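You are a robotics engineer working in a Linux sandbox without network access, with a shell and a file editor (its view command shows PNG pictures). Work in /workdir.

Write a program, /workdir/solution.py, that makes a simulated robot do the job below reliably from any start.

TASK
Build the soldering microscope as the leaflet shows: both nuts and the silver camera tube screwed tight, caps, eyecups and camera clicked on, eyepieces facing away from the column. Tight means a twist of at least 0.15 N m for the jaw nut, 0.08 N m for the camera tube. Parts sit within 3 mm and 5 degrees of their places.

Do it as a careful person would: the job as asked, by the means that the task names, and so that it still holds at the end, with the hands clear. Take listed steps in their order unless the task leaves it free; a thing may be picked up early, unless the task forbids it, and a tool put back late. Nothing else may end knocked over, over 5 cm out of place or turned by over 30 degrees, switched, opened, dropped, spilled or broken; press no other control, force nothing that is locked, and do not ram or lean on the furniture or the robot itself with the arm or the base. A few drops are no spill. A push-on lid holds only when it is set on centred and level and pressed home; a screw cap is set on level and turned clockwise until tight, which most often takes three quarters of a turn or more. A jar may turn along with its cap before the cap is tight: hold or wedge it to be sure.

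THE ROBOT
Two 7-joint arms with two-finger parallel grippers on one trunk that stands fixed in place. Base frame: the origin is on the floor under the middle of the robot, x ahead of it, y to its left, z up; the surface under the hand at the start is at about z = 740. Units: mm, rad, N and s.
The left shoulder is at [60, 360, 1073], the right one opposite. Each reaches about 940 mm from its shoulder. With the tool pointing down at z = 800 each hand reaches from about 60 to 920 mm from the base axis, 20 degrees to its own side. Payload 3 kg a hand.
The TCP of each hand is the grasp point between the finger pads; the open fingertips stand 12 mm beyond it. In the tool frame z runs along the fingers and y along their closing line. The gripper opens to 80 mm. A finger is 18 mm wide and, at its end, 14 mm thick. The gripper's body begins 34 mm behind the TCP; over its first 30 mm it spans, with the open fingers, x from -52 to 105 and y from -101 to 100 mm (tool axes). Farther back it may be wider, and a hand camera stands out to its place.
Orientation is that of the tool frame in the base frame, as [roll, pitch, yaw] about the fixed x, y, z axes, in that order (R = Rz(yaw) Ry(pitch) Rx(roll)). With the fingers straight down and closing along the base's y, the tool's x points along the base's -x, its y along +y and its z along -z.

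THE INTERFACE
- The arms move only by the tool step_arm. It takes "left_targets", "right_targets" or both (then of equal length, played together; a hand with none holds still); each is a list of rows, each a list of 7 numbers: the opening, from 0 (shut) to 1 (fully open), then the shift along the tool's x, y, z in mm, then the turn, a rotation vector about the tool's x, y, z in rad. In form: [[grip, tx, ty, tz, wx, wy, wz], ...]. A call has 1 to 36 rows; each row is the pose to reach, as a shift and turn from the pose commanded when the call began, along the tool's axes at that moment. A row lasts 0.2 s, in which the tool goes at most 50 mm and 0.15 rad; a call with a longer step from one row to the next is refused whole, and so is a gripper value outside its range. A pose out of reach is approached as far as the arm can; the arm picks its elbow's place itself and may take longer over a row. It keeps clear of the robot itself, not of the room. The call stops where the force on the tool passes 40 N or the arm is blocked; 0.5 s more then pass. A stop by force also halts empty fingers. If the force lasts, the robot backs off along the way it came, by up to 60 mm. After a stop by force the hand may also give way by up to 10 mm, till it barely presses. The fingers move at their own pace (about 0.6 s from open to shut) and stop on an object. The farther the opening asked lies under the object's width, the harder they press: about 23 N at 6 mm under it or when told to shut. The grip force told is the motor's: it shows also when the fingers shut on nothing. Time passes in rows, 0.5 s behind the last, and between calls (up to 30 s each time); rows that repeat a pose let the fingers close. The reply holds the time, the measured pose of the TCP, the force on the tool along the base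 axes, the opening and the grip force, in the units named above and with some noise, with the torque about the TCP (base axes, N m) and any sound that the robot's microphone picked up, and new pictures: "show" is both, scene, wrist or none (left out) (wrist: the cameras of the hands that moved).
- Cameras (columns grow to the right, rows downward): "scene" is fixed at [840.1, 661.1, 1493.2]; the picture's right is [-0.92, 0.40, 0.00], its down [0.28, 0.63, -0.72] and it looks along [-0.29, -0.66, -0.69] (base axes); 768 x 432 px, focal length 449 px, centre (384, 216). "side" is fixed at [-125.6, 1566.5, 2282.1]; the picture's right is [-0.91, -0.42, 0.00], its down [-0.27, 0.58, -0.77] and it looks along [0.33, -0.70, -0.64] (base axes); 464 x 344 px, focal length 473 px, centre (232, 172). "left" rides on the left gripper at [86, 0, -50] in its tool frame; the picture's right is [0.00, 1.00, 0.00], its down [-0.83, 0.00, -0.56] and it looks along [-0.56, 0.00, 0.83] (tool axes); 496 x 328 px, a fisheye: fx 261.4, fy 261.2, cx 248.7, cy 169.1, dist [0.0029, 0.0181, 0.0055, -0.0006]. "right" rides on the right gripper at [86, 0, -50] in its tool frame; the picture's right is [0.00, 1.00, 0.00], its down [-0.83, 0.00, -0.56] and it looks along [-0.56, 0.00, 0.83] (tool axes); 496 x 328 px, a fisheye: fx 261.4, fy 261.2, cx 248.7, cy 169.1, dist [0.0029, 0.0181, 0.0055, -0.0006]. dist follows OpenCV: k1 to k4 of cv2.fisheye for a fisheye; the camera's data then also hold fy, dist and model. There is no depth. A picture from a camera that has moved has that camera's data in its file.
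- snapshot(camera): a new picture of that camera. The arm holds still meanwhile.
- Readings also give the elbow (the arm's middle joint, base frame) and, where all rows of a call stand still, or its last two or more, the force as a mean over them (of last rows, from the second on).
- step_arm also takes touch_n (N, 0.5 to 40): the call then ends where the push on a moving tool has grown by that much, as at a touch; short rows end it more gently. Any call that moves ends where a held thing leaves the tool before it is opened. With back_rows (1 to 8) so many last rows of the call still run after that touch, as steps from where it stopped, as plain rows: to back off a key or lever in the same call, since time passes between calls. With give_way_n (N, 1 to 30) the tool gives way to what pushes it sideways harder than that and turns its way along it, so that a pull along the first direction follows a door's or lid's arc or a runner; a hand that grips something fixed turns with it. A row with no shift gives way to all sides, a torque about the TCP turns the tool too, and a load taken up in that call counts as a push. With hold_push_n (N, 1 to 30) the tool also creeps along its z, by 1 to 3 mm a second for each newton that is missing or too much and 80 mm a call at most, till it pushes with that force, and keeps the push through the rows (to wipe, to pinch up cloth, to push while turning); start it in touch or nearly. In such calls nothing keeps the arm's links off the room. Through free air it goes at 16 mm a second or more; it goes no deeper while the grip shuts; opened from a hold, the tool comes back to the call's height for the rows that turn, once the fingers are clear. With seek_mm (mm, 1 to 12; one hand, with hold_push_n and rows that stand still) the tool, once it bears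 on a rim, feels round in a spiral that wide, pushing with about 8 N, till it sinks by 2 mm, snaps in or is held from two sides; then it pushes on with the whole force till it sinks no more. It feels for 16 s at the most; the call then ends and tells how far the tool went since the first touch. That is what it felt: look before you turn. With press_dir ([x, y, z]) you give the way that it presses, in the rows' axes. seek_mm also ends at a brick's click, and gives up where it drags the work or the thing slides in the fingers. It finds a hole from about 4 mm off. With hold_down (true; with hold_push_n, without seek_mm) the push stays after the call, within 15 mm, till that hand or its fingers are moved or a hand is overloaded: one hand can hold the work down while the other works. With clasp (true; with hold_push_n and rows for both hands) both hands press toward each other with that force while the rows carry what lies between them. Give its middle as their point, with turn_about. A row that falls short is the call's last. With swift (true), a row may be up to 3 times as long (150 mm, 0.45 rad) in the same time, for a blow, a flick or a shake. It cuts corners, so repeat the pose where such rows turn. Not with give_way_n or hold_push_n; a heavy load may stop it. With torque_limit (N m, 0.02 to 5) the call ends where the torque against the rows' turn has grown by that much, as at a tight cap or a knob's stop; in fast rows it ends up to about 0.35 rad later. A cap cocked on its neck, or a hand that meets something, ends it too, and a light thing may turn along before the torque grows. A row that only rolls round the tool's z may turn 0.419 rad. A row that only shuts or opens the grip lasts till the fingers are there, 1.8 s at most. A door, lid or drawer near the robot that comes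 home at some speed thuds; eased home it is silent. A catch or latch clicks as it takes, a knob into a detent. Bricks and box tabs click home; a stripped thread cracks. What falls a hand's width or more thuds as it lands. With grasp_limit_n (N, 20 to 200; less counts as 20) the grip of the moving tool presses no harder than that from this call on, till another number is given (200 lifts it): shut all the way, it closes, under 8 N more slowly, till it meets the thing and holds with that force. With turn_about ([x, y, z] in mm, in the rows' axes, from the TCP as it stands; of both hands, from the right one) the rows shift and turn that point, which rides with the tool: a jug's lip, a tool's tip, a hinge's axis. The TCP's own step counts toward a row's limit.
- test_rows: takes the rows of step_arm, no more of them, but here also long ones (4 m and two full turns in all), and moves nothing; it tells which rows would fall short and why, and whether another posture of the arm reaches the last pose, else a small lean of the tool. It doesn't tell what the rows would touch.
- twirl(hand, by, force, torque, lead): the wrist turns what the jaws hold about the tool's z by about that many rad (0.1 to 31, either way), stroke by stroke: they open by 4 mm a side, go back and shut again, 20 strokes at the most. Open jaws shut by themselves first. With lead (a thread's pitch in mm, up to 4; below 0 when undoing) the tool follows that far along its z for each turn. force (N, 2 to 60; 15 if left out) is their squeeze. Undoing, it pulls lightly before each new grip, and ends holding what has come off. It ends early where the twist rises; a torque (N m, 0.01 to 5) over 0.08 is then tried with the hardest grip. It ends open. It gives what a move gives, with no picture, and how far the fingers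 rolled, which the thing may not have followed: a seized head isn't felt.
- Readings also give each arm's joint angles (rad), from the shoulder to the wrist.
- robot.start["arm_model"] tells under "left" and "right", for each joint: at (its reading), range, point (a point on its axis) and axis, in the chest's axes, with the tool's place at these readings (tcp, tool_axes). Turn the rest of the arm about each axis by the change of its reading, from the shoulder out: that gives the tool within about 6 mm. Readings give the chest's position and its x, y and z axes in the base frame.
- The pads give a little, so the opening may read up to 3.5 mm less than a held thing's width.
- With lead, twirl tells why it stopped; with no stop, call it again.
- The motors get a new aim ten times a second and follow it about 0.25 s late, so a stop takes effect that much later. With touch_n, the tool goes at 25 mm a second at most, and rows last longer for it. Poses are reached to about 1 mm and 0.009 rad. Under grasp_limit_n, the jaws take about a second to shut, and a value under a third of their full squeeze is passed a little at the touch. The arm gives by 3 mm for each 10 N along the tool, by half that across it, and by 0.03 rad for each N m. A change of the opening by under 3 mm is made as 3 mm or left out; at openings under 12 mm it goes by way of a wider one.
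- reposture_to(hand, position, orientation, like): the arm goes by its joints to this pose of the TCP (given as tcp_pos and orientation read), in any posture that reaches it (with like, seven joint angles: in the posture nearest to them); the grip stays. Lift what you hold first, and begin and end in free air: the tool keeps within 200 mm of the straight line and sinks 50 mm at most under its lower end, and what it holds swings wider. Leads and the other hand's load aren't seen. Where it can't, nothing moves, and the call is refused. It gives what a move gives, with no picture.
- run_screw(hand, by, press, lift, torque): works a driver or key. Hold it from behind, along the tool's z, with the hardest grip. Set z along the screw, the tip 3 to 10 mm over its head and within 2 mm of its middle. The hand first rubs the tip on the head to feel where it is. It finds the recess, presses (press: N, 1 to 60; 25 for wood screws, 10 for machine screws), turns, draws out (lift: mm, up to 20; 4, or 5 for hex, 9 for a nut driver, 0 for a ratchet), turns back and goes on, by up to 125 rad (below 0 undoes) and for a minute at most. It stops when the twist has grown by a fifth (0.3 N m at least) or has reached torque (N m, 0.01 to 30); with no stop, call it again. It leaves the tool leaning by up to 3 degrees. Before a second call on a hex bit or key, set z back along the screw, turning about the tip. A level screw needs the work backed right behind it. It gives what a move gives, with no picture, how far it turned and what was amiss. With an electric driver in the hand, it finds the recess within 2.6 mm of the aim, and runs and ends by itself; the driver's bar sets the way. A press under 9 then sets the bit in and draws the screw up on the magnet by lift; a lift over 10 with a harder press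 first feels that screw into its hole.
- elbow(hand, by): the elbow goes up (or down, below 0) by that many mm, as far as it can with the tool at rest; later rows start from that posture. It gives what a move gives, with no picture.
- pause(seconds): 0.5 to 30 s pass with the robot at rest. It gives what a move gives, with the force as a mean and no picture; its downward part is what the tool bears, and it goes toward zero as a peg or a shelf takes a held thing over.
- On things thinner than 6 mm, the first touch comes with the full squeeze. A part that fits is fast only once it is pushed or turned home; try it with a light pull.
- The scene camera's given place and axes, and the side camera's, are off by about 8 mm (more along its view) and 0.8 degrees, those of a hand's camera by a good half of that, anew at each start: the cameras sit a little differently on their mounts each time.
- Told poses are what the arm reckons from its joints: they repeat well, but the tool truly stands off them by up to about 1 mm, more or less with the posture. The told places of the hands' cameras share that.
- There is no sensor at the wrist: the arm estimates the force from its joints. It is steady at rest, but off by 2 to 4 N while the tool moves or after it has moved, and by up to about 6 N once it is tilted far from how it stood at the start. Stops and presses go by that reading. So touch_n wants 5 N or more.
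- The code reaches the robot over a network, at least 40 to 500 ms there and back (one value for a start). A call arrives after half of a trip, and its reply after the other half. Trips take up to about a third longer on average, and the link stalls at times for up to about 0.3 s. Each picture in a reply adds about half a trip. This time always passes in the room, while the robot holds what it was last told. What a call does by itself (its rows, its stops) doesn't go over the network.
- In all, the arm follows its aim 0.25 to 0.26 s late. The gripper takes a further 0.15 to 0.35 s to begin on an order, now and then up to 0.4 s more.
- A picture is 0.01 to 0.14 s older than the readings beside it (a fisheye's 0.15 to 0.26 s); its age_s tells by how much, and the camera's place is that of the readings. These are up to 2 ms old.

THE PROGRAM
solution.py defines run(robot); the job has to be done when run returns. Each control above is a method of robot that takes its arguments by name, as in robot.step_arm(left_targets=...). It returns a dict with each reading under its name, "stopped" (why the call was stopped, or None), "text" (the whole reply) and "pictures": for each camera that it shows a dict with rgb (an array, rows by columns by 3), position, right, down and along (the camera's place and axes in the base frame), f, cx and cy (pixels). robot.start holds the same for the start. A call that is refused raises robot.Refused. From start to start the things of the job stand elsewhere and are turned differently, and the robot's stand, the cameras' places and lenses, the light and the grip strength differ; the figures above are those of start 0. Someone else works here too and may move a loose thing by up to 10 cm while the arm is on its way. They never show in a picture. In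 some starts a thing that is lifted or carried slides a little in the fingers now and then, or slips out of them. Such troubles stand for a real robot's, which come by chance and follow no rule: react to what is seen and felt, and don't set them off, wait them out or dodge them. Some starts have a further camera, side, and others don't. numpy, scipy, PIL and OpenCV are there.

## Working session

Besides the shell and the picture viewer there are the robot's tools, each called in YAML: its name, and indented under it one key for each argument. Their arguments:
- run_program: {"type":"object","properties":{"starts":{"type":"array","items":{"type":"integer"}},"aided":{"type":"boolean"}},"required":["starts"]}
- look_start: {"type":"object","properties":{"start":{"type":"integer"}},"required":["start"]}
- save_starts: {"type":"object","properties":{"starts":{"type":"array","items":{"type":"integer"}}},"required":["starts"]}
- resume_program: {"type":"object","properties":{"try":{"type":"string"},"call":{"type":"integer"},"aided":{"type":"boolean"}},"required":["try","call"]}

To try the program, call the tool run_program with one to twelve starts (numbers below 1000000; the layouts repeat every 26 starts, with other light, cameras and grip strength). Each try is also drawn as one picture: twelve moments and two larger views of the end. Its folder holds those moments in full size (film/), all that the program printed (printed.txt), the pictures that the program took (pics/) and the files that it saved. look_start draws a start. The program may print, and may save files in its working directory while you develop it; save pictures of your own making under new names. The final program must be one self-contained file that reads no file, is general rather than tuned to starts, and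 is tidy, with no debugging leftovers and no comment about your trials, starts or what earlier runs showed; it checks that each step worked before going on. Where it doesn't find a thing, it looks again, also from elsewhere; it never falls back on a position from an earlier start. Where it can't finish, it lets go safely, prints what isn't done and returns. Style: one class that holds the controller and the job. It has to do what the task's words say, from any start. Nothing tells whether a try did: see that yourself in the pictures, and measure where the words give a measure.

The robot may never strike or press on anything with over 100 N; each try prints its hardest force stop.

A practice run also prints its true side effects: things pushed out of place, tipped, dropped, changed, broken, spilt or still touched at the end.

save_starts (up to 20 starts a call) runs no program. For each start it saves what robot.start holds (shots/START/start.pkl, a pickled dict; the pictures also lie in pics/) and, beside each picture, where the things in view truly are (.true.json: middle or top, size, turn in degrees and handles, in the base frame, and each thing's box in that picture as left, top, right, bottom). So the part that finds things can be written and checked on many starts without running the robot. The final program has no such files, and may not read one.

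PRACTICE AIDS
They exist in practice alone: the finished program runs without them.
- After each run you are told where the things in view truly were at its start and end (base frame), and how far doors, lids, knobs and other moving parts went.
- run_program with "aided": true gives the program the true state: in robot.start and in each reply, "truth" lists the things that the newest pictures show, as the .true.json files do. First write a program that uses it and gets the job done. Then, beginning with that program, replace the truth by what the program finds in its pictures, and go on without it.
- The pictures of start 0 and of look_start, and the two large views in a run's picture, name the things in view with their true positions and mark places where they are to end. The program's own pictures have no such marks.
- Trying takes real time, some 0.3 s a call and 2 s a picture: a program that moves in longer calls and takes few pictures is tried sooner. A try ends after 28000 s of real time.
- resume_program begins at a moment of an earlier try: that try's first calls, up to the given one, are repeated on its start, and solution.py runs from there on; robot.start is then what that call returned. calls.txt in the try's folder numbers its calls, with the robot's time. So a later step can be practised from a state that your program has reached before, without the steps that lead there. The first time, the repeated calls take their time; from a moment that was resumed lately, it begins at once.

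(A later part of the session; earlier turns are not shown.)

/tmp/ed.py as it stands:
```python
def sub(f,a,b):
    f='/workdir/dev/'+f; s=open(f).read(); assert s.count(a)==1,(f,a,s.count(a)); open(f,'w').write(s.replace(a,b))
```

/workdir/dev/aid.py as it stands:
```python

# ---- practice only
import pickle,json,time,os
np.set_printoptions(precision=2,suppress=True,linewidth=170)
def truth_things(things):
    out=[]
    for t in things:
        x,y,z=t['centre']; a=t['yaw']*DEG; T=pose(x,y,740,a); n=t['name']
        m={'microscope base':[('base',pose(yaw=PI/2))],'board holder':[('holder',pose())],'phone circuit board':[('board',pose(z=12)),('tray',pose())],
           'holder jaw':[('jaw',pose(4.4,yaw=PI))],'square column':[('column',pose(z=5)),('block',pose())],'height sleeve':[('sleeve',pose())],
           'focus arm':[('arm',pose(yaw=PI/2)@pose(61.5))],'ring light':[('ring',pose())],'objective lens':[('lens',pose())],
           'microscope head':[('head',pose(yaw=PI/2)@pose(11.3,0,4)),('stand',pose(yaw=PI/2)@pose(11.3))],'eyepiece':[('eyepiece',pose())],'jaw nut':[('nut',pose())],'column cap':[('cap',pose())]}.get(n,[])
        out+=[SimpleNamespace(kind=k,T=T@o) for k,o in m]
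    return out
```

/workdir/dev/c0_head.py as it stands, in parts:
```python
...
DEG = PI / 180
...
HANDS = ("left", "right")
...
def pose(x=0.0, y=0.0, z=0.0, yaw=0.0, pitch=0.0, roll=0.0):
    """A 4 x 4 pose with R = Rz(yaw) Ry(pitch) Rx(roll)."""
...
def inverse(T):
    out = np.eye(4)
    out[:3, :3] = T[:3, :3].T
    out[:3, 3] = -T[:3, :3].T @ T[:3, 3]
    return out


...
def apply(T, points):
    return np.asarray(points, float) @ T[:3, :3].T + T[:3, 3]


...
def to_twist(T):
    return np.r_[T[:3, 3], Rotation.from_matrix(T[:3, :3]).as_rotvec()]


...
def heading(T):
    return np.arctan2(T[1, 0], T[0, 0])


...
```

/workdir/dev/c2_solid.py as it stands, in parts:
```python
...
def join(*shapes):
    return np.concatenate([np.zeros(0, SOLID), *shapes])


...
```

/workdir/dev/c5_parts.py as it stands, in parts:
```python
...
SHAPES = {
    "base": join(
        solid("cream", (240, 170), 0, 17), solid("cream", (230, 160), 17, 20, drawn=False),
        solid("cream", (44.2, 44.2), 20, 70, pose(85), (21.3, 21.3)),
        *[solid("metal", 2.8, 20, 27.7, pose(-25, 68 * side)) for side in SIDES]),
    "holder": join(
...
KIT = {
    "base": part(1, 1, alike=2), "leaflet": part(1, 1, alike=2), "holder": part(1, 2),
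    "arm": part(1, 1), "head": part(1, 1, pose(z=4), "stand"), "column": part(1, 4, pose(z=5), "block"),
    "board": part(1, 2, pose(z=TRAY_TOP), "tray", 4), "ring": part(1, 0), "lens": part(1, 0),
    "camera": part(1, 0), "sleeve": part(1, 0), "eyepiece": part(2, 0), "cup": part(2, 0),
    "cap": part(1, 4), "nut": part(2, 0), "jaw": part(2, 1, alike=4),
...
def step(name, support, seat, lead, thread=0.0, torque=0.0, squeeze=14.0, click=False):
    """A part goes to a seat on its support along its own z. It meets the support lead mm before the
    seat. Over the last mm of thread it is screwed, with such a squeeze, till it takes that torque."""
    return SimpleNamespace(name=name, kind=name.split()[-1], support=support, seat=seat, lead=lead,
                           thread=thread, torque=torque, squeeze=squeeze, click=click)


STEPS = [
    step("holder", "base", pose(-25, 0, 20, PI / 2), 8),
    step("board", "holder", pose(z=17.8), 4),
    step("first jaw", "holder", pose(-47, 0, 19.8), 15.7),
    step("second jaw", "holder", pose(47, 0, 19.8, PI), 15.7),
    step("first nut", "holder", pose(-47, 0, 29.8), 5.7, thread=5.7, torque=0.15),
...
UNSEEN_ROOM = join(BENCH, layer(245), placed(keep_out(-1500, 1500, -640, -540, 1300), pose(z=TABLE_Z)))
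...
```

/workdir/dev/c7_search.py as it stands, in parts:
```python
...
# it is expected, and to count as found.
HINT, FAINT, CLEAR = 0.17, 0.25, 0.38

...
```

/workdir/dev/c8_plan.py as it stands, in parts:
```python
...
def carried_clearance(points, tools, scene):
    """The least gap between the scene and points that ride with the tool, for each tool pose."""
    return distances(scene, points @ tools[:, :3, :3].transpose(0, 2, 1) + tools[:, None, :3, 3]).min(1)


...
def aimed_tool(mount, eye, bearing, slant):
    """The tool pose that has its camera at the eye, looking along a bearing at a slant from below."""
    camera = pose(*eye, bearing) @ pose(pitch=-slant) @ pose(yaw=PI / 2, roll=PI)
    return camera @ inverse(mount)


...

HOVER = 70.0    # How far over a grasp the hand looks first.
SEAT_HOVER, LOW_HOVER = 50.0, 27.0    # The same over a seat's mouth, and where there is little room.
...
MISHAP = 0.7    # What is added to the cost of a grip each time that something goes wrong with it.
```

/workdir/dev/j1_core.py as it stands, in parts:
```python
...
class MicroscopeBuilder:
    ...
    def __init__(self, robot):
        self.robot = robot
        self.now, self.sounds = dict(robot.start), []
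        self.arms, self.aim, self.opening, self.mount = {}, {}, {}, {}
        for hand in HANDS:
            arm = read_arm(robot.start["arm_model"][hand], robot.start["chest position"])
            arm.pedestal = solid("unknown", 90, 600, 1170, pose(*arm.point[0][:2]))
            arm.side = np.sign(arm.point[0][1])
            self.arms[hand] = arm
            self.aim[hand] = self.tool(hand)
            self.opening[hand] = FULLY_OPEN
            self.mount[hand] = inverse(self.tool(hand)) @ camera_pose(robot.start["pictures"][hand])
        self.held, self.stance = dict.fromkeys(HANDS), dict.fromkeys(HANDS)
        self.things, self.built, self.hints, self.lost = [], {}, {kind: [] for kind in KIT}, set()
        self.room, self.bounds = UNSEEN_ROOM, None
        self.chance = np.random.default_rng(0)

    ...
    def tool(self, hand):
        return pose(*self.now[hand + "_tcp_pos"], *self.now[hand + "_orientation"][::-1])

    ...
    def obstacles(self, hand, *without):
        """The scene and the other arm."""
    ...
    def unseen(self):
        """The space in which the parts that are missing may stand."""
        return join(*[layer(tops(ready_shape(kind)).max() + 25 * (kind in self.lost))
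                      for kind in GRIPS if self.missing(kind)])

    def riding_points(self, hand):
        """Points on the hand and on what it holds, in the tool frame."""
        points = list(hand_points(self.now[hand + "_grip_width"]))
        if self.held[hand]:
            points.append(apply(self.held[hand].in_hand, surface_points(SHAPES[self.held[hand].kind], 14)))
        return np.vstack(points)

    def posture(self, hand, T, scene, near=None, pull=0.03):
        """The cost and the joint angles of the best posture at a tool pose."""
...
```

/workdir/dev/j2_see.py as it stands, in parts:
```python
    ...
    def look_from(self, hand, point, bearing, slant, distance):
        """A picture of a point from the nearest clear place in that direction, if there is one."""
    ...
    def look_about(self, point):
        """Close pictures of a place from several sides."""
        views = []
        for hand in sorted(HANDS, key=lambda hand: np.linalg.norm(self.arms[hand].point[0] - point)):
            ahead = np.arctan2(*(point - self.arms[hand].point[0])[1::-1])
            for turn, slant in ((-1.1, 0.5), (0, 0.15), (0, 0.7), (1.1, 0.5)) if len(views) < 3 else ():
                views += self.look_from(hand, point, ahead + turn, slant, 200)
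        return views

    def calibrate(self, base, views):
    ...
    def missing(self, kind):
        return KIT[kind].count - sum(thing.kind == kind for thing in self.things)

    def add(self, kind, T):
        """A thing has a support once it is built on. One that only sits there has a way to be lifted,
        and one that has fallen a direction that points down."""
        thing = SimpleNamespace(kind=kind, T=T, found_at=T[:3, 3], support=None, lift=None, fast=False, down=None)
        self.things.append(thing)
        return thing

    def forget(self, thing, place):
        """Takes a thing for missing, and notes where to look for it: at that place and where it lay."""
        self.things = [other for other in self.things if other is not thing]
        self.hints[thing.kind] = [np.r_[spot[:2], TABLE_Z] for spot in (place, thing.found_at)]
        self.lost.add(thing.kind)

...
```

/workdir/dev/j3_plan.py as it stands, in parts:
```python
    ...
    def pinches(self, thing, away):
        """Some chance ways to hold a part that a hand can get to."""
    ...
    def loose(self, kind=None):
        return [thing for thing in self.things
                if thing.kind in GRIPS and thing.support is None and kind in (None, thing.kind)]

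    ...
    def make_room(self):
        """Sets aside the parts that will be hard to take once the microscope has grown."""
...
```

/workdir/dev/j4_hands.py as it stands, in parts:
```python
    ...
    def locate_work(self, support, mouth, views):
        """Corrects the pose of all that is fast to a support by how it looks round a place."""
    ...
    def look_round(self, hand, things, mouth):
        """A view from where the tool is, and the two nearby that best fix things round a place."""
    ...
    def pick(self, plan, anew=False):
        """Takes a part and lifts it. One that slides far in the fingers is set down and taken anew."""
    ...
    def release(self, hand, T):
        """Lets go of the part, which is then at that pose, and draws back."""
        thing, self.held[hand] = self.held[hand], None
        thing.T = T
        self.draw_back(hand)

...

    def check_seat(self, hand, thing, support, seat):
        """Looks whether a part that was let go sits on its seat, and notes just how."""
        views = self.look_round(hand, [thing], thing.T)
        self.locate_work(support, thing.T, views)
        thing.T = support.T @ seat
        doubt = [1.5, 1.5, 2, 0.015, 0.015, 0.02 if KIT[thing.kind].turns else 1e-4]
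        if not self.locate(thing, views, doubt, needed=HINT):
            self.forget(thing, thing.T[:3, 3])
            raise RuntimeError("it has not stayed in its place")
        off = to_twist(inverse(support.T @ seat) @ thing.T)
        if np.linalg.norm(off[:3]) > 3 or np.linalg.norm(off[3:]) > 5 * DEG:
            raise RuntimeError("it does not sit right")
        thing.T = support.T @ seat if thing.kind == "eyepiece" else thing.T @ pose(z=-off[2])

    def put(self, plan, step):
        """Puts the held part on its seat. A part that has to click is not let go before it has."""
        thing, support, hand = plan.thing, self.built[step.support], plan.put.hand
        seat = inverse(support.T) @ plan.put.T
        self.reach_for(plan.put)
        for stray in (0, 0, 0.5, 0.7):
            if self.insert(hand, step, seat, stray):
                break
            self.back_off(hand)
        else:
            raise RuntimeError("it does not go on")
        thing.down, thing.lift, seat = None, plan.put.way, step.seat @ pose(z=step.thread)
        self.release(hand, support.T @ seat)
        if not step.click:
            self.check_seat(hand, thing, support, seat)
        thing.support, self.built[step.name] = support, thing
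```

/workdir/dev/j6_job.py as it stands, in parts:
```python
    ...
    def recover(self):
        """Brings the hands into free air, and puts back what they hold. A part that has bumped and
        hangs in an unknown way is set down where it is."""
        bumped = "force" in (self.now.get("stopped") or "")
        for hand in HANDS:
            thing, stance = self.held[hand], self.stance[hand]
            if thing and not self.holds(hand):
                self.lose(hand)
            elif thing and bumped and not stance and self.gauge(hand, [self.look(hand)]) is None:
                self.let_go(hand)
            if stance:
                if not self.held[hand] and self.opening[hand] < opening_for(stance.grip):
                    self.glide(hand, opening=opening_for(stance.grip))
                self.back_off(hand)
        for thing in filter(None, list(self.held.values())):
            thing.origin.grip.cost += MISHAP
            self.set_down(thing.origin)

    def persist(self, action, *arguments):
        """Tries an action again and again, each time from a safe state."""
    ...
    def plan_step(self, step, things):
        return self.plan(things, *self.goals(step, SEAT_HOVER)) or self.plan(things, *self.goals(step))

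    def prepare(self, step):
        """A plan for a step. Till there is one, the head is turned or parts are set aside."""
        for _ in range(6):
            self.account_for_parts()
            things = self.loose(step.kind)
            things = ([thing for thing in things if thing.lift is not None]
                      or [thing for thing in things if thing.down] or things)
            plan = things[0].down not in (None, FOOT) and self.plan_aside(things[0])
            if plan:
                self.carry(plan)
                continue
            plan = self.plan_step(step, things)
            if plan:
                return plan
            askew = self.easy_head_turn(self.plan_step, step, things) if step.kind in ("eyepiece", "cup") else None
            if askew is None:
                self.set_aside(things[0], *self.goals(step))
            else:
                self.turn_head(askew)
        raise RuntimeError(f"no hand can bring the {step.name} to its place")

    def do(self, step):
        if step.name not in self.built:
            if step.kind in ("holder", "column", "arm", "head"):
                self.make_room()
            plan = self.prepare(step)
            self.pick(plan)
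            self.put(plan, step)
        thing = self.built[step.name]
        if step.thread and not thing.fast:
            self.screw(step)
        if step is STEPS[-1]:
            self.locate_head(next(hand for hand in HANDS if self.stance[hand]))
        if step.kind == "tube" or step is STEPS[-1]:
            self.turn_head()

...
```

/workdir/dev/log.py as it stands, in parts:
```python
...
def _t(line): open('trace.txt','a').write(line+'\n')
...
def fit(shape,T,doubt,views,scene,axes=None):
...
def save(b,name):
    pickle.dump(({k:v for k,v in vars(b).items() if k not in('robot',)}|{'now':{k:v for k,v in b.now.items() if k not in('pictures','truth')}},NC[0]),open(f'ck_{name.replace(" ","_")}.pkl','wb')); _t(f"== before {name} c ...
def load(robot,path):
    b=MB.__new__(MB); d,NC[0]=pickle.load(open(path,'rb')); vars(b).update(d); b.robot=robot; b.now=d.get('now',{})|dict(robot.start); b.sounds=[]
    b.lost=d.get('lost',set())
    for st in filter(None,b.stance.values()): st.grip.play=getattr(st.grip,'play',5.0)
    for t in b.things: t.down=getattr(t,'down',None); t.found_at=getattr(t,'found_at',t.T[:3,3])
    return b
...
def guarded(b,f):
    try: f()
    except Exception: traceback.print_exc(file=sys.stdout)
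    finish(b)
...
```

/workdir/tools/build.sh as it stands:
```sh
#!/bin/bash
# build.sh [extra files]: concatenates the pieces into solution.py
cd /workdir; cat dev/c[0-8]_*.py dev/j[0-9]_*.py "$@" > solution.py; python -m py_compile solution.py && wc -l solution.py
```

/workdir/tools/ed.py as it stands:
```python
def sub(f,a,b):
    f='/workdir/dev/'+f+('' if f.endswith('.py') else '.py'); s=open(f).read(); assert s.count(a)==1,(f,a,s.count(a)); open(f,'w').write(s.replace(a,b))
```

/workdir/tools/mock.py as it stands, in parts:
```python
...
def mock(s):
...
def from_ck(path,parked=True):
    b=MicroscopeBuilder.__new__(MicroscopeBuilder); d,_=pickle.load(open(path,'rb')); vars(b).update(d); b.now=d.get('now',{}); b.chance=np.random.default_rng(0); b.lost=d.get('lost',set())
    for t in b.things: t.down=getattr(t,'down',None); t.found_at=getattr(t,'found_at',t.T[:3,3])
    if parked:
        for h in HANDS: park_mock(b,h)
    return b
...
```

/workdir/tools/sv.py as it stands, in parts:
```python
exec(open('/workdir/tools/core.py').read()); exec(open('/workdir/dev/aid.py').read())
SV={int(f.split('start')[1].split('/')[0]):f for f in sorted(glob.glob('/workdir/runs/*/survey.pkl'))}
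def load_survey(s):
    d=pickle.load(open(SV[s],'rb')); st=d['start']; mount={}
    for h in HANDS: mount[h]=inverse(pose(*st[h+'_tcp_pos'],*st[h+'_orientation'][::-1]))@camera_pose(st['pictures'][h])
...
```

View /workdir/m212.png

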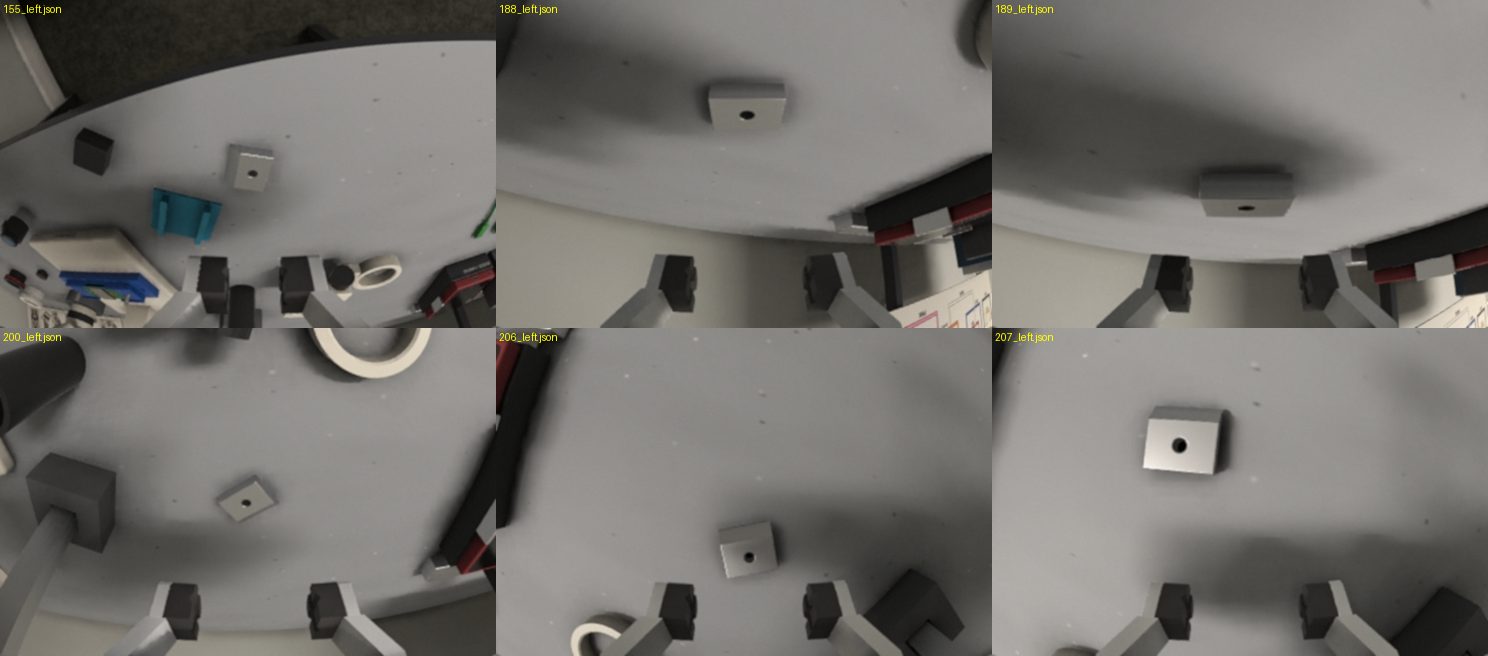

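```bash
cd /workdir && python - <<'E'
import json,glob,os,numpy as np
from PIL import Image, ImageDraw
d='/workdir/runs/057_start212/pics/'
W=Image.new('RGB',(496*3,328))
for k,n in enumerate((211,217,235)):
    f=glob.glob(d+f'{n}_*.png')[0]
    im=Image.open(f).convert('RGB'); ImageDraw.Draw(im).text((3,3),os.path.basename(f),fill='yellow'); W.paste(im,(496*k,0))
W.save('m212b.png')
for n in (188,189,200,206,207,211,217):
    j=json.load(open(glob.glob(d+f'{n}_*.json')[0])); print(n,np.round(j['position']),np.round(j['along'],2))
E
sed -n 155,200p runs/057_start212/calls.txt | awk '{printf "%s:%s:%s ", $1,$2, substr($4,1,5)}'; echo; grep -n "def credit" -A22 dev/c[67]*.py | cut -d- -f3-; grep -n "def evidence" -A6 dev/c[67]*.py| cut -d- -f3-; grep -n "^STEPS" -B12 -A24 dev/c*.py | cut -d- -f3- | cut -c1-130; cat tools/mock.py | head -40
```

```text
188 [813. 254. 828.] [ 0.78  0.44 -0.44]
189 [814. 253. 783.] [ 0.78  0.45 -0.43]
200 [772. 314. 896.] [ 0.65 -0.05 -0.76]
206 [945. 317. 915.] [-0.07 -0.02 -1.  ]
207 [947. 314. 869.] [-0.07 -0.02 -1.  ]
211 [750. 313. 920.] [ 0.64 -0.05 -0.76]
217 [787. 357. 942.] [ 0.65 -0.02 -0.76]
155:370.4:step_ 156:371.5:step_ 157:377.9:repos 158:381.4:repos 159:382.6:step_ 160:384.2:step_ 161:386.0:step_ 162:387.3:step_ 163:388.8:step_ 164:390.4:pause 165:392.0:pause 166:393.4:step_ 167:394.7:step_ 168:395.7:step_ 169:397.9:repos 170:399.1:step_ 171:401.7:repos 172:404.0:repos 173:418.5:repos 174:420.1:repos 175:421.4:step_ 176:422.9:step_ 177:424.3:step_ 178:425.2:step_ 179:429.5:repos 180:430.8:step_ 181:433.1:repos 182:435.4:repos 183:448.2:repos 184:450.2:repos 185:451.4:step_ 186:453.7:repos 187:456.5:repos 188:466.7:repos 189:467.9:step_ 190:470.7:repos 191:472.4:repos 192:473.7:step_ 193:477.2:repos 194:493.2:repos 195:494.4:step_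 196:496.9:repos 197:498.1:step_ 198:501.3:repos 199:516.2:repos 200:518.4:repos 
dev/c6_fit.py:126:def credit(item, views, scene, least=0.0):
    """How far to believe a fit, up to 1: the views have to show enough of it. Unless its edges leave
    no doubt, they also have to show its dark colours, or it gets only the least."""
    solids, votes = placed(item.shape, item.T), [np.ones(6)]
    for view in views if evidence(item) < 7 else ():
        corners, eye = project(view, surface_points(solids, 15)), view.T[:3, 3]
        runs = np.linspace(corners.min(0) - 25, corners.max(0) + 25, 40).T
        pixels = np.stack(np.meshgrid(*runs), -1).reshape(-1, 2)
        pixels, others = pixels[in_picture(view, pixels)], join(scene, view.blockers)
        if len(pixels) > 100:
            behind, unknown, far = shade(others, eye, pixel_rays(view, pixels))
            colour, vague, depth = shade(join(solids, others), eye, pixel_rays(view, pixels))
            error, change = np.log((sample(view.image, pixels) + 1) / behind), np.minimum(np.log(colour / behind), 0)
            around = (depth == far) & ~unknown
            telling = (dot(change, change) > 0.8) & (colour.min(1) < 0.5) & ~vague & ~unknown
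            if around.any():
                error -= np.median(error[around], 0)
                votes.append((dot(error, change) > 0.5 * dot(change, change))[telling])
    return np.clip((np.concatenate(votes).mean() / 0.65) ** 2, least, 1) * min(item.seen / 70, 1)


def depth_in_bench(item):
    return max(TABLE_Z - apply(item.T, surface_points(item.shape, 5))[:, 2].min(), 0)
dev/c6_fit.py:121:def evidence(item):
    """How much speaks for a fit: both the share and the amount of its edges that show."""
    return item.support * np.sqrt(item.seen)


def credit(item, views, scene, least=0.0):
    """How far to believe a fit, up to 1: the views have to show enough of it. Unless its edges leave
    points = surface_points(SHAPES[thing.kind], 8)
    tipped = [T @ from_twist(np.r_[0, 0, 0, lean * unit(np.cross(thing.down, FOOT))]) for lean in (0, -0.3, 0.3)]
    return [shifted(each, UP * (apply(T, points)[:, 2].min() - apply(each, points)[:, 2].min())) for each in tipped]


def step(name, support, seat, lead, thread=0.0, torque=0.0, squeeze=14.0, click=False):
    """A part goes to a seat on its support along its own z. It meets the support lead mm before the
    seat. Over the last mm of thread it is screwed, with such a squeeze, till it takes that torque."""
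    return SimpleNamespace(name=name, kind=name.split()[-1], support=support, seat=seat, lead=lead,
                           thread=thread, torque=torque, squeeze=squeeze, click=click)


dev/c5_parts.py:275:STEPS = [
    step("holder", "base", pose(-25, 0, 20, PI / 2), 8),
    step("board", "holder", pose(z=17.8), 4),
    step("first jaw", "holder", pose(-47, 0, 19.8), 15.7),
    step("second jaw", "holder", pose(47, 0, 19.8, PI), 15.7),
    step("first nut", "holder", pose(-47, 0, 29.8), 5.7, thread=5.7, torque=0.15),
    step("second nut", "holder", pose(47, 0, 29.8), 5.7, thread=5.7, torque=0.15),
    step("column", "base", pose(85, 0, 20), 50),
    step("sleeve", "column", pose(z=50), 150),
    step("arm", "column", pose(z=120), 80),
    step("cap", "column", pose(z=188), 12, click=True),
    step("ring", "arm", pose(-110, 0, -10.3), 26.2),
    step("lens", "ring", pose(z=18.8), 18.2),
    step("head", "lens", pose(z=7), 22),
    step("tube", "head", pose(19.1, 0, 96.1), 7, thread=3.0, torque=0.08, squeeze=4.5),
    step("camera", "tube", pose(z=34.1), 7, click=True),
    step("first eyepiece", "head", EYE_TUBES[0] @ pose(z=-19.2), 19.2),
    step("second eyepiece", "head", EYE_TUBES[1] @ pose(z=-19.2), 19.2),
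    step("first cup", "first eyepiece", pose(z=40), 6.8, click=True),
    step("second cup", "second eyepiece", pose(z=40), 6.8, click=True),
]


def microscope(base):
    """The solids of the base at this pose and of each step's part on it."""
exec(open('/workdir/tools/sv.py').read())
exec(compile(''.join(open(f).read() for f in sorted(glob.glob('/workdir/dev/j[0-9]_*.py'))),'jobs','exec'))
MicroscopeBuilder.note=lambda *a:None
def mock(s):
    f=f'/tmp/mock{s}.pkl'
    if s not in SV:
        return from_ck(sorted(f for k in (s,s+26,s+52,s+78) for f in glob.glob(f'/workdir/runs/*_start{k}/ck_holder.pkl')+glob.glob(f'/workdir/runs/*_start{k}/ck_make_room.pkl'))[-1])
    d=pickle.load(open(SV[s],'rb')); b=MicroscopeBuilder(SimpleNamespace(start=d['start'],Refused=KeyError))
    if os.path.exists(f):
        b.things,b.built,b.room,b.bounds,b.mount,b.hints=pickle.load(open(f,'rb'))
    else:
        V,C,m,tr=load_survey(s); b.overview=lambda stray=0:list(V)
        def lf(h,*a):
            k=[i for i,v in enumerate(C) if v.hand==h]
            if not k: return []
            v=C.pop(k[0]); v.T=v.tool@b.mount[h]; return [v]
        b.look_from=lf
        t0=time.time(); b.survey(); print('survey',s,round(time.time()-t0),{k:np.round(b.hints[k])[:,:2].tolist() if b.hints[k] else [] for k in KIT if b.missing(k)})
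        for t in b.things:
            ts=[u for u in tr if u.kind==t.kind]
            if ts:
                u=min(ts,key=lambda u:np.linalg.norm(u.T[:3,3]-t.T[:3,3])); e=np.linalg.norm(u.T[:2,3]-t.T[:2,3]); n=KIT[t.kind].turns if t.kind in KIT else 0
                a=wrap(heading(t.T)-heading(u.T),2*PI/n)/DEG if n else 0
                if e>2.5 or abs(a)>3: print('   off',t.kind,round(e,1),round(a))
        for u in tr:
            if u.kind in KIT and b.missing(u.kind) and all(np.linalg.norm(u.T[:2,3]-t.T[:2,3])>15 for t in b.things): b.add(u.kind,u.T)
        if b.missing('tube'):
            it=max(b.candidates('tube',V,b.bounds,{}),key=lambda i:i.support-1*(s==4 and i.T[0,3]<845)); b.add('tube',it.T@KIT['tube'].rest)
        pickle.dump((b.things,b.built,b.room,b.bounds,b.mount,b.hints),open(f,'wb'))
    for h in HANDS: park_mock(b,h)
    return b
def from_ck(path,parked=True):
    b=MicroscopeBuilder.__new__(MicroscopeBuilder); d,_=pickle.load(open(path,'rb')); vars(b).update(d); b.now=d.get('now',{}); b.chance=np.random.default_rng(0); b.lost=d.get('lost',set())
    for t in b.things: t.down=getattr(t,'down',None); t.found_at=getattr(t,'found_at',t.T[:3,3])
    if parked:
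        for h in HANDS: park_mock(b,h)
    return b
def park_mock(b,h):
    T=parking_pose(b.arms[h]); b.now[h+'_joint angles']=b.arms[h].at; b.now[h+'_joint angles']=b.posture(h,T,BENCH)[1]; b.now[h+'_grip_width']=50
    b.now[h+'_tcp_pos']=T[:3,3]; b.now[h+'_orientation']=Rotation.from_matrix(T[:3,:3]).as_euler('xyz')
```

View /workdir/m212b.png

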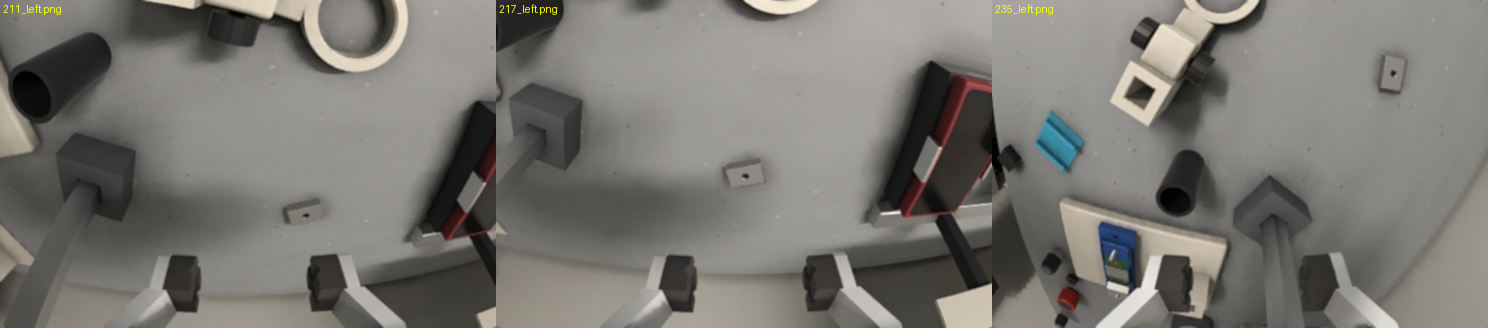

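```bash
cd /workdir && export OMP_NUM_THREADS=1 OPENBLAS_NUM_THREADS=1; ls runs/*_start{108,134,160}/ck_second_jaw.pkl 2>/dev/null; cat > tools/far.py <<'E'
exec(open('/workdir/tools/mock.py').read())
f=sorted(glob.glob('/workdir/runs/*_start160/ck_second_jaw.pkl')+glob.glob('/workdir/runs/*_start134/ck_second_jaw.pkl'))[-1]
b=from_ck(f); b.held=dict.fromkeys(HANDS); b.stance=dict.fromkeys(HANDS)
j=b.loose('jaw')[0]; print(j.T[:3,3],heading(j.T)/DEG)
st=STEPS[3]
for x,y in ((959,353),(945,340),(930,330)):
    j.T=pose(x,y,740,heading(j.T)-17*DEG*(x==959))
    t0=time.time(); p=b.plan_step(st,[j]); print(x,y,'step',p and (round(p.cost,1),round(p.take.grip.tilt/DEG)),round(time.time()-t0))
    if not p:
        pin=b.pinches(j,[]); print('pinches',len(pin),round(time.time()-t0))
for point in (np.array([959,353,740.]),np.array([800,-600,740.]),np.array([950,0,740.])):
  for hand in HANDS:
    ahead=np.arctan2(*(point-b.arms[hand].point[0])[1::-1]); out=[]
    scene,points=join(b.obstacles(hand),b.unseen()),b.riding_points(hand)
    for turn,slant in ((-1.1,0.5),(0,0.15),(0,0.7),(1.1,0.5),(-0.6,0.8),(0.6,0.8),(0,1.0)):
        bearing=ahead+turn; back=-apply(pose(yaw=bearing,pitch=-slant),[0,0,-1.0]); r=None
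        for further in range(0,240,30):
            T=aimed_tool(b.mount[hand],point+back*(200+further),bearing,slant)
            if carried_clearance(points,T[None],join(scene,b.arms[hand].pedestal))[0]>30:
                if b.posture(hand,T,scene)[0]<2.5: r=200+further; break
        out.append(r)
    print(point,hand,out)
E
timeout 250 python tools/far.py
```

```text
runs/033_start108/ck_second_jaw.pkl
runs/040_start134/ck_second_jaw.pkl
runs/049_start160/ck_second_jaw.pkl
[899.75 302.33 739.97] 29.174643870860194
959 353 step None 0
pinches 0 4
945 340 step None 0
pinches 0 5
930 330 step (np.float64(4.5), 30) 0
[959. 353. 740.] left [None, None, 260, None, None, 230, 200]
[959. 353. 740.] right [None, None, None, None, None, None, None]
[ 800. -600.  740.] left [None, None, None, None, None, None, None]
[ 800. -600.  740.] right [None, None, None, None, 350, None, None]
[950.   0. 740.] left [None, None, 350, None, 410, 350, 320]
[950.   0. 740.] right [None, None, 380, None, 380, 380, 260]
```

```bash
cd /workdir && python - <<'E'
exec(open('tools/ed.py').read())
sub('j2_see','''        """Close pictures of a place from several sides."""
        views = []
        for hand in sorted(HANDS, key=lambda hand: np.linalg.norm(self.arms[hand].point[0] - point)):
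            ahead = np.arctan2(*(point - self.arms[hand].point[0])[1::-1])
            for turn, slant in ((-1.1, 0.5), (0, 0.15), (0, 0.7), (1.1, 0.5)) if len(views) < 3 else ():
                views += self.look_from(hand, point, ahead + turn, slant, 200)
        return views
''','''        """Close pictures of a place from several sides, or more aslant if it is far out."""
        views, hands = [], sorted(HANDS, key=lambda hand: np.linalg.norm(self.arms[hand].point[0] - point))
        for directions, hand in product(CLOSE_LOOKS, hands):
            ahead = np.arctan2(*(point - self.arms[hand].point[0])[1::-1])
            for turn, slant in directions if len(views) < 3 else ():
                views += self.look_from(hand, point, ahead + turn, slant, 200)
        return views
''')
sub('c8_plan','''HOVER = 70.0 ''','''# Turns from the way ahead and slants in rad for a close look at a place, and those to fall back on.
CLOSE_LOOKS = [(-1.1, 0.5), (0, 0.15), (0, 0.7), (1.1, 0.5)], [(-0.6, 0.8), (0.6, 0.8), (0, 1.0)]

HOVER = 70.0 ''')
sub('j6_job','''    def prepare(self, step):
''','''    def search_seat(self, step):
        """Looks whether a part that was lost over its seat has fallen onto it. It is then put on anew."""
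        goals, way = self.goals(step, SEAT_HOVER)
        if all(np.linalg.norm((hint - goals[0][:3, 3])[:2]) > 100 for hint in self.hints[step.kind]):
            return
        shape, scene = SHAPES[step.kind], self.scene()
        views = self.look_about(apply(goals[0], shape["T"][:, :3, 3].mean(0)))
        doubt = [2, 2, 3, 0.05, 0.05, 0.08 if KIT[step.kind].turns else 1e-4]
        starts = [goals[0] @ pose(z=height) for height in np.linspace(0, step.lead, 2 + int(step.lead / 10))]
        item = views and max((fit(shape, T, doubt, views, scene, T) for T in starts), key=evidence)
        if item and item.support * credit(item, views, scene) > CLEAR:
            self.add(step.kind, item.T).lift = way

    def prepare(self, step):
''')
sub('j6_job','''        if step.name not in self.built:
''','''        if step.name not in self.built:
            if self.missing(step.kind):
                self.search_seat(step)
''')
E
cat > dev/r8.py <<'E'

_credit=credit; LAST=[None]
def credit(item,views,scene,least=0.0):
    c=_credit(item,views,scene,least); LAST[0]=(item,c,len(views)); return c
OUT=[]
def probe(b,st,thing,tag):
    """Looks at the seat with the thing taken off the list."""
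    keep=list(b.things); hints=b.hints[st.kind]; lost=set(b.lost); seat=b.built[st.support].T@st.seat
    b.things=[t for t in keep if t is not thing]; b.hints[st.kind]=[seat[:3,3]]; LAST[0]=None; n=len(b.things); t0=time.process_time()
    if tag=='absent':
        b.things.append(SimpleNamespace(**(vars(thing)))); n+=1
    try: b.recover(); b.search_seat(st)
    except RuntimeError as e: OUT.append(f'{st.name} {tag} ERR {e}')
    found=b.things[n:]; 
    if LAST[0]:
        it,c,k=LAST[0]; d=to_twist(inverse(seat)@it.T)
        OUT.append(f'{st.name} {tag} {it.support:.2f}x{c:.2f}/{it.seen:.0f} v{k} z{d[2]:.0f} xy{np.linalg.norm(d[:2]):.1f} {"FOUND" if found else "-"}')
    else: OUT.append(f'{st.name} {tag} no views')
    _t('PROBE '+OUT[-1]+f' cpu {time.process_time()-t0:.0f}')
    b.things=keep; b.hints[st.kind]=hints; b.lost=lost
    return found
def run(robot):
    b=MB(robot)
    def go():
        b.persist(b.survey); b.persist(b.account_for_parts)
        for st in STEPS:
            if st.name.startswith('second'): b.persist(b.do,st); continue
            b.persist(b.account_for_parts)
            probe(b,st,b.loose(st.kind)[0],'absent')
            def place():
                if st.name in b.built: return
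                if b.missing(st.kind): b.search_seat(st)
                if st.kind in ("holder","column","arm","head"): b.make_room()
                plan=b.prepare(st); b.pick(plan); b.put(plan,st)
            b.persist(place); thing=b.built[st.name]
            found=probe(b,st,thing,'present')
            if found and not st.click and st.kind in ('jaw','nut','ring','sleeve','eyepiece','board','lens'):
                b.things=[t for t in b.things if t is not thing]+found; del b.built[st.name]; b.lost.add(st.kind)
            b.persist(b.do,st)
        b.persist(b.rest)
    guarded(b,go); print('\n'.join(OUT))
E
tools/build.sh dev/aid.py dev/log.py dev/r8.py; sed -n '/^def grasp_poses/,/^$/p' dev/c5_parts.py
```

```text
2734 solution.py
def grasp_poses(thing, skew=0.0):
    """The poses of a part that are all the same to a grip. A round part on its side is taken level."""
    T = thing.T @ pose(yaw=skew)
    if not KIT[thing.kind].turns and abs(T[2, 2]) < 0.9:
        T = T @ pose(yaw=np.arctan2(T[2, 1], T[2, 0]))
    return [T @ turn for turn in symmetries(thing.kind)]
```

run_program:
  starts: [208]

```text
start 208: the program ran to its end; ended at 1506 s after 682 calls; force stops 0; side effects: none; picture: runs/058_start208/film.png
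truly, at the start (base frame, mm): microscope base middle [581.0, -29.0, 775.0], turned -87.0 degrees; board holder middle [540.0, 263.0, 758.0], turned 55.0 degrees; phone circuit board middle [411.0, 151.0, 754.0], turned -99.0 degrees; holder jaw middle [541.0, 398.0, 745.0], turned 149.0 degrees; holder jaw middle [562.0, 145.0, 745.0], turned -2.0 degrees; square column middle [672.0, 153.0, 845.0], turned -84.0 degrees; height sleeve middle [376.0, -44.0, 775.0], turned -113.0 degrees; focus arm middle [817.0, 225.0, 769.0], turned 118.0 degrees; ring light middle [663.0, -347.0, 758.0], turned -34.0 degrees; objective lens middle [523.0, -427.0, 754.0], turned -87.0 degrees; microscope head middle [659.0, -211.0, 806.0], turned -75.0 degrees; eyepiece middle [780.0, 29.0, 763.0], turned -21.0 degrees; eyepiece middle [407.0, -263.0, 763.0], turned -179.0 degrees; jaw nut middle [565.0, -313.0, 747.0], turned 55.0 degrees; jaw nut middle [456.0, -268.0, 747.0], turned -110.0 degrees; column cap middle [493.0, 129.0, 748.0], turned 97.0 degrees
truly, at the end (base frame, mm): microscope base middle [581.0, -29.0, 775.0], turned -87.0 degrees; board holder middle [556.0, -30.0, 778.0], turned -88.0 degrees; phone circuit board middle [556.0, -29.0, 780.0], turned -88.0 degrees; holder jaw middle [557.0, -72.0, 785.0], turned -88.0 degrees; holder jaw middle [554.0, 13.0, 785.0], turned 91.0 degrees; square column middle [666.0, -25.0, 860.0], turned -87.0 degrees; height sleeve middle [665.0, -25.0, 845.0], turned -35.0 degrees; focus arm middle [817.0, 225.0, 769.0], turned 118.0 degrees; ring light middle [663.0, -347.0, 758.0], turned -34.0 degrees; objective lens middle [523.0, -427.0, 754.0], turned -87.0 degrees; microscope head middle [659.0, -211.0, 806.0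], turned -75.0 degrees; eyepiece middle [780.0, 29.0, 763.0], turned -21.0 degrees; eyepiece middle [407.0, -263.0, 763.0], turned -179.0 degrees; jaw nut middle [554.0, 17.0, 797.0], turned 38.0 degrees; jaw nut middle [558.0, -77.0, 797.0], turned -23.0 degrees; column cap middle [493.0, 129.0, 748.0], turned 97.0 degrees
Traceback (most recent call last):
  File "solution.py", line 2683, in guarded
    try: f()
         ~^^
  File "solution.py", line 2732, in go
    b.persist(b.do,st)
    ~~~~~~~~~^^^^^^^^^
  File "solution.py", line 2648, in _p
    return _persist(self,g,*a)
  File "solution.py", line 2489, in persist
    return action(*arguments)
  File "solution.py", line 2645, in g
    try: return f(*a)
                ~^^^^
  File "solution.py", line 2543, in do
    self.pick(plan)
    ~~~~~~~~~^^^^^^
  File "solution.py", line 2630, in new
    r=old(self,*a,**k)
  File "solution.py", line 2065, in pick
    raise RuntimeError(f"the {thing.kind} is not where it was")
RuntimeError: the sleeve is not where it was
[] [666. -25.]; #624 SEARCH ['sleeve'] [667. -25.]; #632 TROUBLE the sleeve is not where it was; #632 SEARCH ['sleeve'] [667. -25.]; #642 TROUBLE the sleeve is not where it was; #642 SEARCH ['sleeve'] [667. -25.]; #652 TROUBLE the sleeve is not where it was; #652 SEARCH ['sleeve'] [667. -25.]; #662 TROUBLE the sleeve is not where it was; #662 SEARCH ['sleeve'] [667. -25.]; #672 TROUBLE the sleeve is not where it was; #672 SEARCH ['sleeve'] [667. -25.]; #682 TROUBLE the sleeve is not where it was
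calls 682 clock 1506.2 cpu 198
holder absent 0.03x0.00/1027 v4 z9 xy2.6 -
holder present 0.61x1.00/1018 v4 z0 xy0.4 FOUND
board absent 0.16x0.02/399 v4 z4 xy0.7 -
board present 0.60x1.00/383 v4 z1 xy0.6 FOUND
first jaw absent 0.37x0.70/176 v4 z-9 xy0.9 -
first jaw present 0.65x1.00/333 v4 z0 xy1.7 FOUND
first nut absent 0.08x0.01/158 v4 z6 xy2.1 -
first nut present 0.71x1.00/156 v4 z6 xy0.2 FOUND
column absent 0.33x1.00/146 v3 z49 xy0.6 -
column present 0.49x1.00/156 v3 z1 xy0.9 FOUND
sleeve absent 0.17x0.01/211 v3 z64 xy6.8 -
sleeve present 0.73x1.00/247 v3 z3 xy2.2 FOUND
```

```bash
cd /workdir && python - <<'E'
exec(open('tools/ed.py').read())
import re
s=open('dev/j6_job.py').read()
a=s.index('    def search_seat'); b=s.index('    def prepare')
s=s[:a]+'''    def search_seat(self, step):
        """Looks whether a part that was dropped over its seat has fallen onto it. It is put on anew
        if it has to click or does not sit right."""
        support, shape, scene = self.built[step.support], SHAPES[step.kind], self.scene()
        seat, place, self.dropped = support.T @ step.seat @ pose(z=step.thread), self.dropped, None
        if place is None or np.linalg.norm(place[:2] - seat[:2, 3]) > 100 or not self.missing(step.kind):
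            return
        views = self.look_about(apply(seat, shape["T"][:, :3, 3].mean(0)))
        doubt = [2, 2, 3, 0.05, 0.05, 0.08 if KIT[step.kind].turns else 1e-4]
        starts = [seat @ pose(z=height) for height in np.arange(0, step.lead - step.thread + 1, 6)]
        item = views and max((fit(shape, T, doubt, views, scene, T) for T in starts), key=evidence)
        if item and item.support * credit(item, views, scene) > PLAIN:
            thing = self.add(step.kind, item.T)
            thing.lift = self.goals(step, SEAT_HOVER)[1]
            if not step.click and np.linalg.norm(item.T[:3, 3] - seat[:3, 3]) < 6:
                self.settle(thing, step, views)

'''+s[b:]
open('dev/j6_job.py','w').write(s)
sub('j6_job','''        if step.name not in self.built:
            if self.missing(step.kind):
                self.search_seat(step)
''','''        self.search_seat(step)
        if step.name not in self.built:
''')
sub('j4_hands','''        thing.origin.grip.cost += MISHAP
        self.forget(thing, self.tool(hand)[:3, 3])
''','''        thing.origin.grip.cost += MISHAP
        self.dropped = self.tool(hand)[:3, 3]
        self.forget(thing, self.dropped)
''')
sub('j1_core','''        self.room, self.bounds = UNSEEN_ROOM, None
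''','''        self.room, self.bounds, self.dropped = UNSEEN_ROOM, None, None
''')
sub('c7_search','HINT, FAINT, CLEAR = 0.17, 0.25, 0.38','HINT, FAINT, CLEAR, PLAIN = 0.17, 0.25, 0.38, 0.43')
sub('j4_hands','''    def check_seat(self, hand, thing, support, seat):
        """Looks whether a part that was let go sits on its seat, and notes just how."""
        views = self.look_round(hand, [thing], thing.T)
        self.locate_work(support, thing.T, views)
''','''    def check_seat(self, thing, support, seat, views):
        """Sees whether a part that was let go sits on its seat, and notes just how."""
        self.locate_work(support, thing.T, views)
''')
sub('j4_hands','''    def put(self, plan, step):
''','''    def settle(self, thing, step, views):
        """Takes a part for built on, once it has clicked or the views show it on its seat."""
        support = self.built[step.support]
        if not step.click:
            self.check_seat(thing, support, step.seat @ pose(z=step.thread), views)
        thing.support, self.built[step.name] = support, thing

    def put(self, plan, step):
''')
sub('j4_hands','''        thing.down, thing.lift, seat = None, plan.put.way, step.seat @ pose(z=step.thread)
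        self.release(hand, support.T @ seat)
        if not step.click:
            self.check_seat(hand, thing, support, seat)
        thing.support, self.built[step.name] = support, thing''','''        thing.down, thing.lift = None, plan.put.way
        self.release(hand, support.T @ step.seat @ pose(z=step.thread))
        self.settle(thing, step, [] if step.click else self.look_round(hand, [thing], thing.T))''')
E
grep -n "check_seat" dev/*.py | grep -v "^dev/[re][0-9]"; sed -n 3,8p dev/c7_search.py
cat > dev/r8.py <<'E'

_credit=credit; LAST=[None]
def credit(item,views,scene,least=0.0):
    c=_credit(item,views,scene,least); LAST[0]=(item,c,len(views)); return c
OUT=[]
def probe(b,st,thing,tag):
    keep=list(b.things); hints=b.hints[st.kind]; lost=set(b.lost); seat=b.built[st.support].T@st.seat; built=dict(b.built); poses=[t.T for t in keep]
    b.things=[t for t in keep if t is not thing]; b.dropped=seat[:3,3]; LAST[0]=None; b.built.pop(st.name,None)
    if tag=='-': 
        b.things.append(thing); b.missing=lambda kind,m=MB.missing: 1 if kind==st.kind else m(b,kind)
    n=len(b.things); err=''
    try: b.recover(); b.search_seat(st)
    except RuntimeError as e: err=str(e)[:25]
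    vars(b).pop('missing',None)
    if LAST[0]:
        it,c,k=LAST[0]; d=to_twist(inverse(seat)@it.T)
        OUT.append(f'{st.kind}{tag}{it.support*c:.2f} v{k} z{d[2]:.0f}{" FOUND" if b.things[n:] else ""}{" BUILT" if st.name in b.built else ""} {err}')
    else: OUT.append(f'{st.kind}{tag} no views {err}')
    _t('PROBE '+OUT[-1])
    b.things=keep; b.hints[st.kind]=hints; b.lost=lost; b.built=built
    for t,T in zip(keep,poses): t.T=T
def run(robot):
    b=MB(robot)
    def go():
        b.persist(b.survey); b.persist(b.account_for_parts)
        for st in STEPS:
            if st.name.startswith('second'):
                if st.kind in ('nut','cup'): continue
                b.persist(b.do,st); continue
            b.persist(b.account_for_parts)
            probe(b,st,b.loose(st.kind)[0],'-')
            def place():
                b.search_seat(st)
                if st.name in b.built: return
                if st.kind in ("holder","column","arm","head"): b.make_room()
                plan=b.prepare(st); b.pick(plan); b.put(plan,st)
            b.persist(place); probe(b,st,b.built[st.name],'+')
            if st.kind!='nut': b.persist(b.do,st)
        b.persist(b.rest)
    try: go()
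    except Exception: print(traceback.format_exc()[-400:])
    print('; '.join(OUT))
E
tools/build.sh dev/aid.py dev/log.py dev/r8.py
```

```text
dev/j4_hands.py:333:    def check_seat(self, thing, support, seat, views):
dev/j4_hands.py:350:            self.check_seat(thing, support, step.seat @ pose(z=step.thread), views)
# ---------------------------------------------------------------- searching the bench

# The share of a shape's edges that has to show: to be worth a closer look, to count as seen where
# it is expected, and to count as found.
HINT, FAINT, CLEAR, PLAIN = 0.17, 0.25, 0.38, 0.43

2743 solution.py
```

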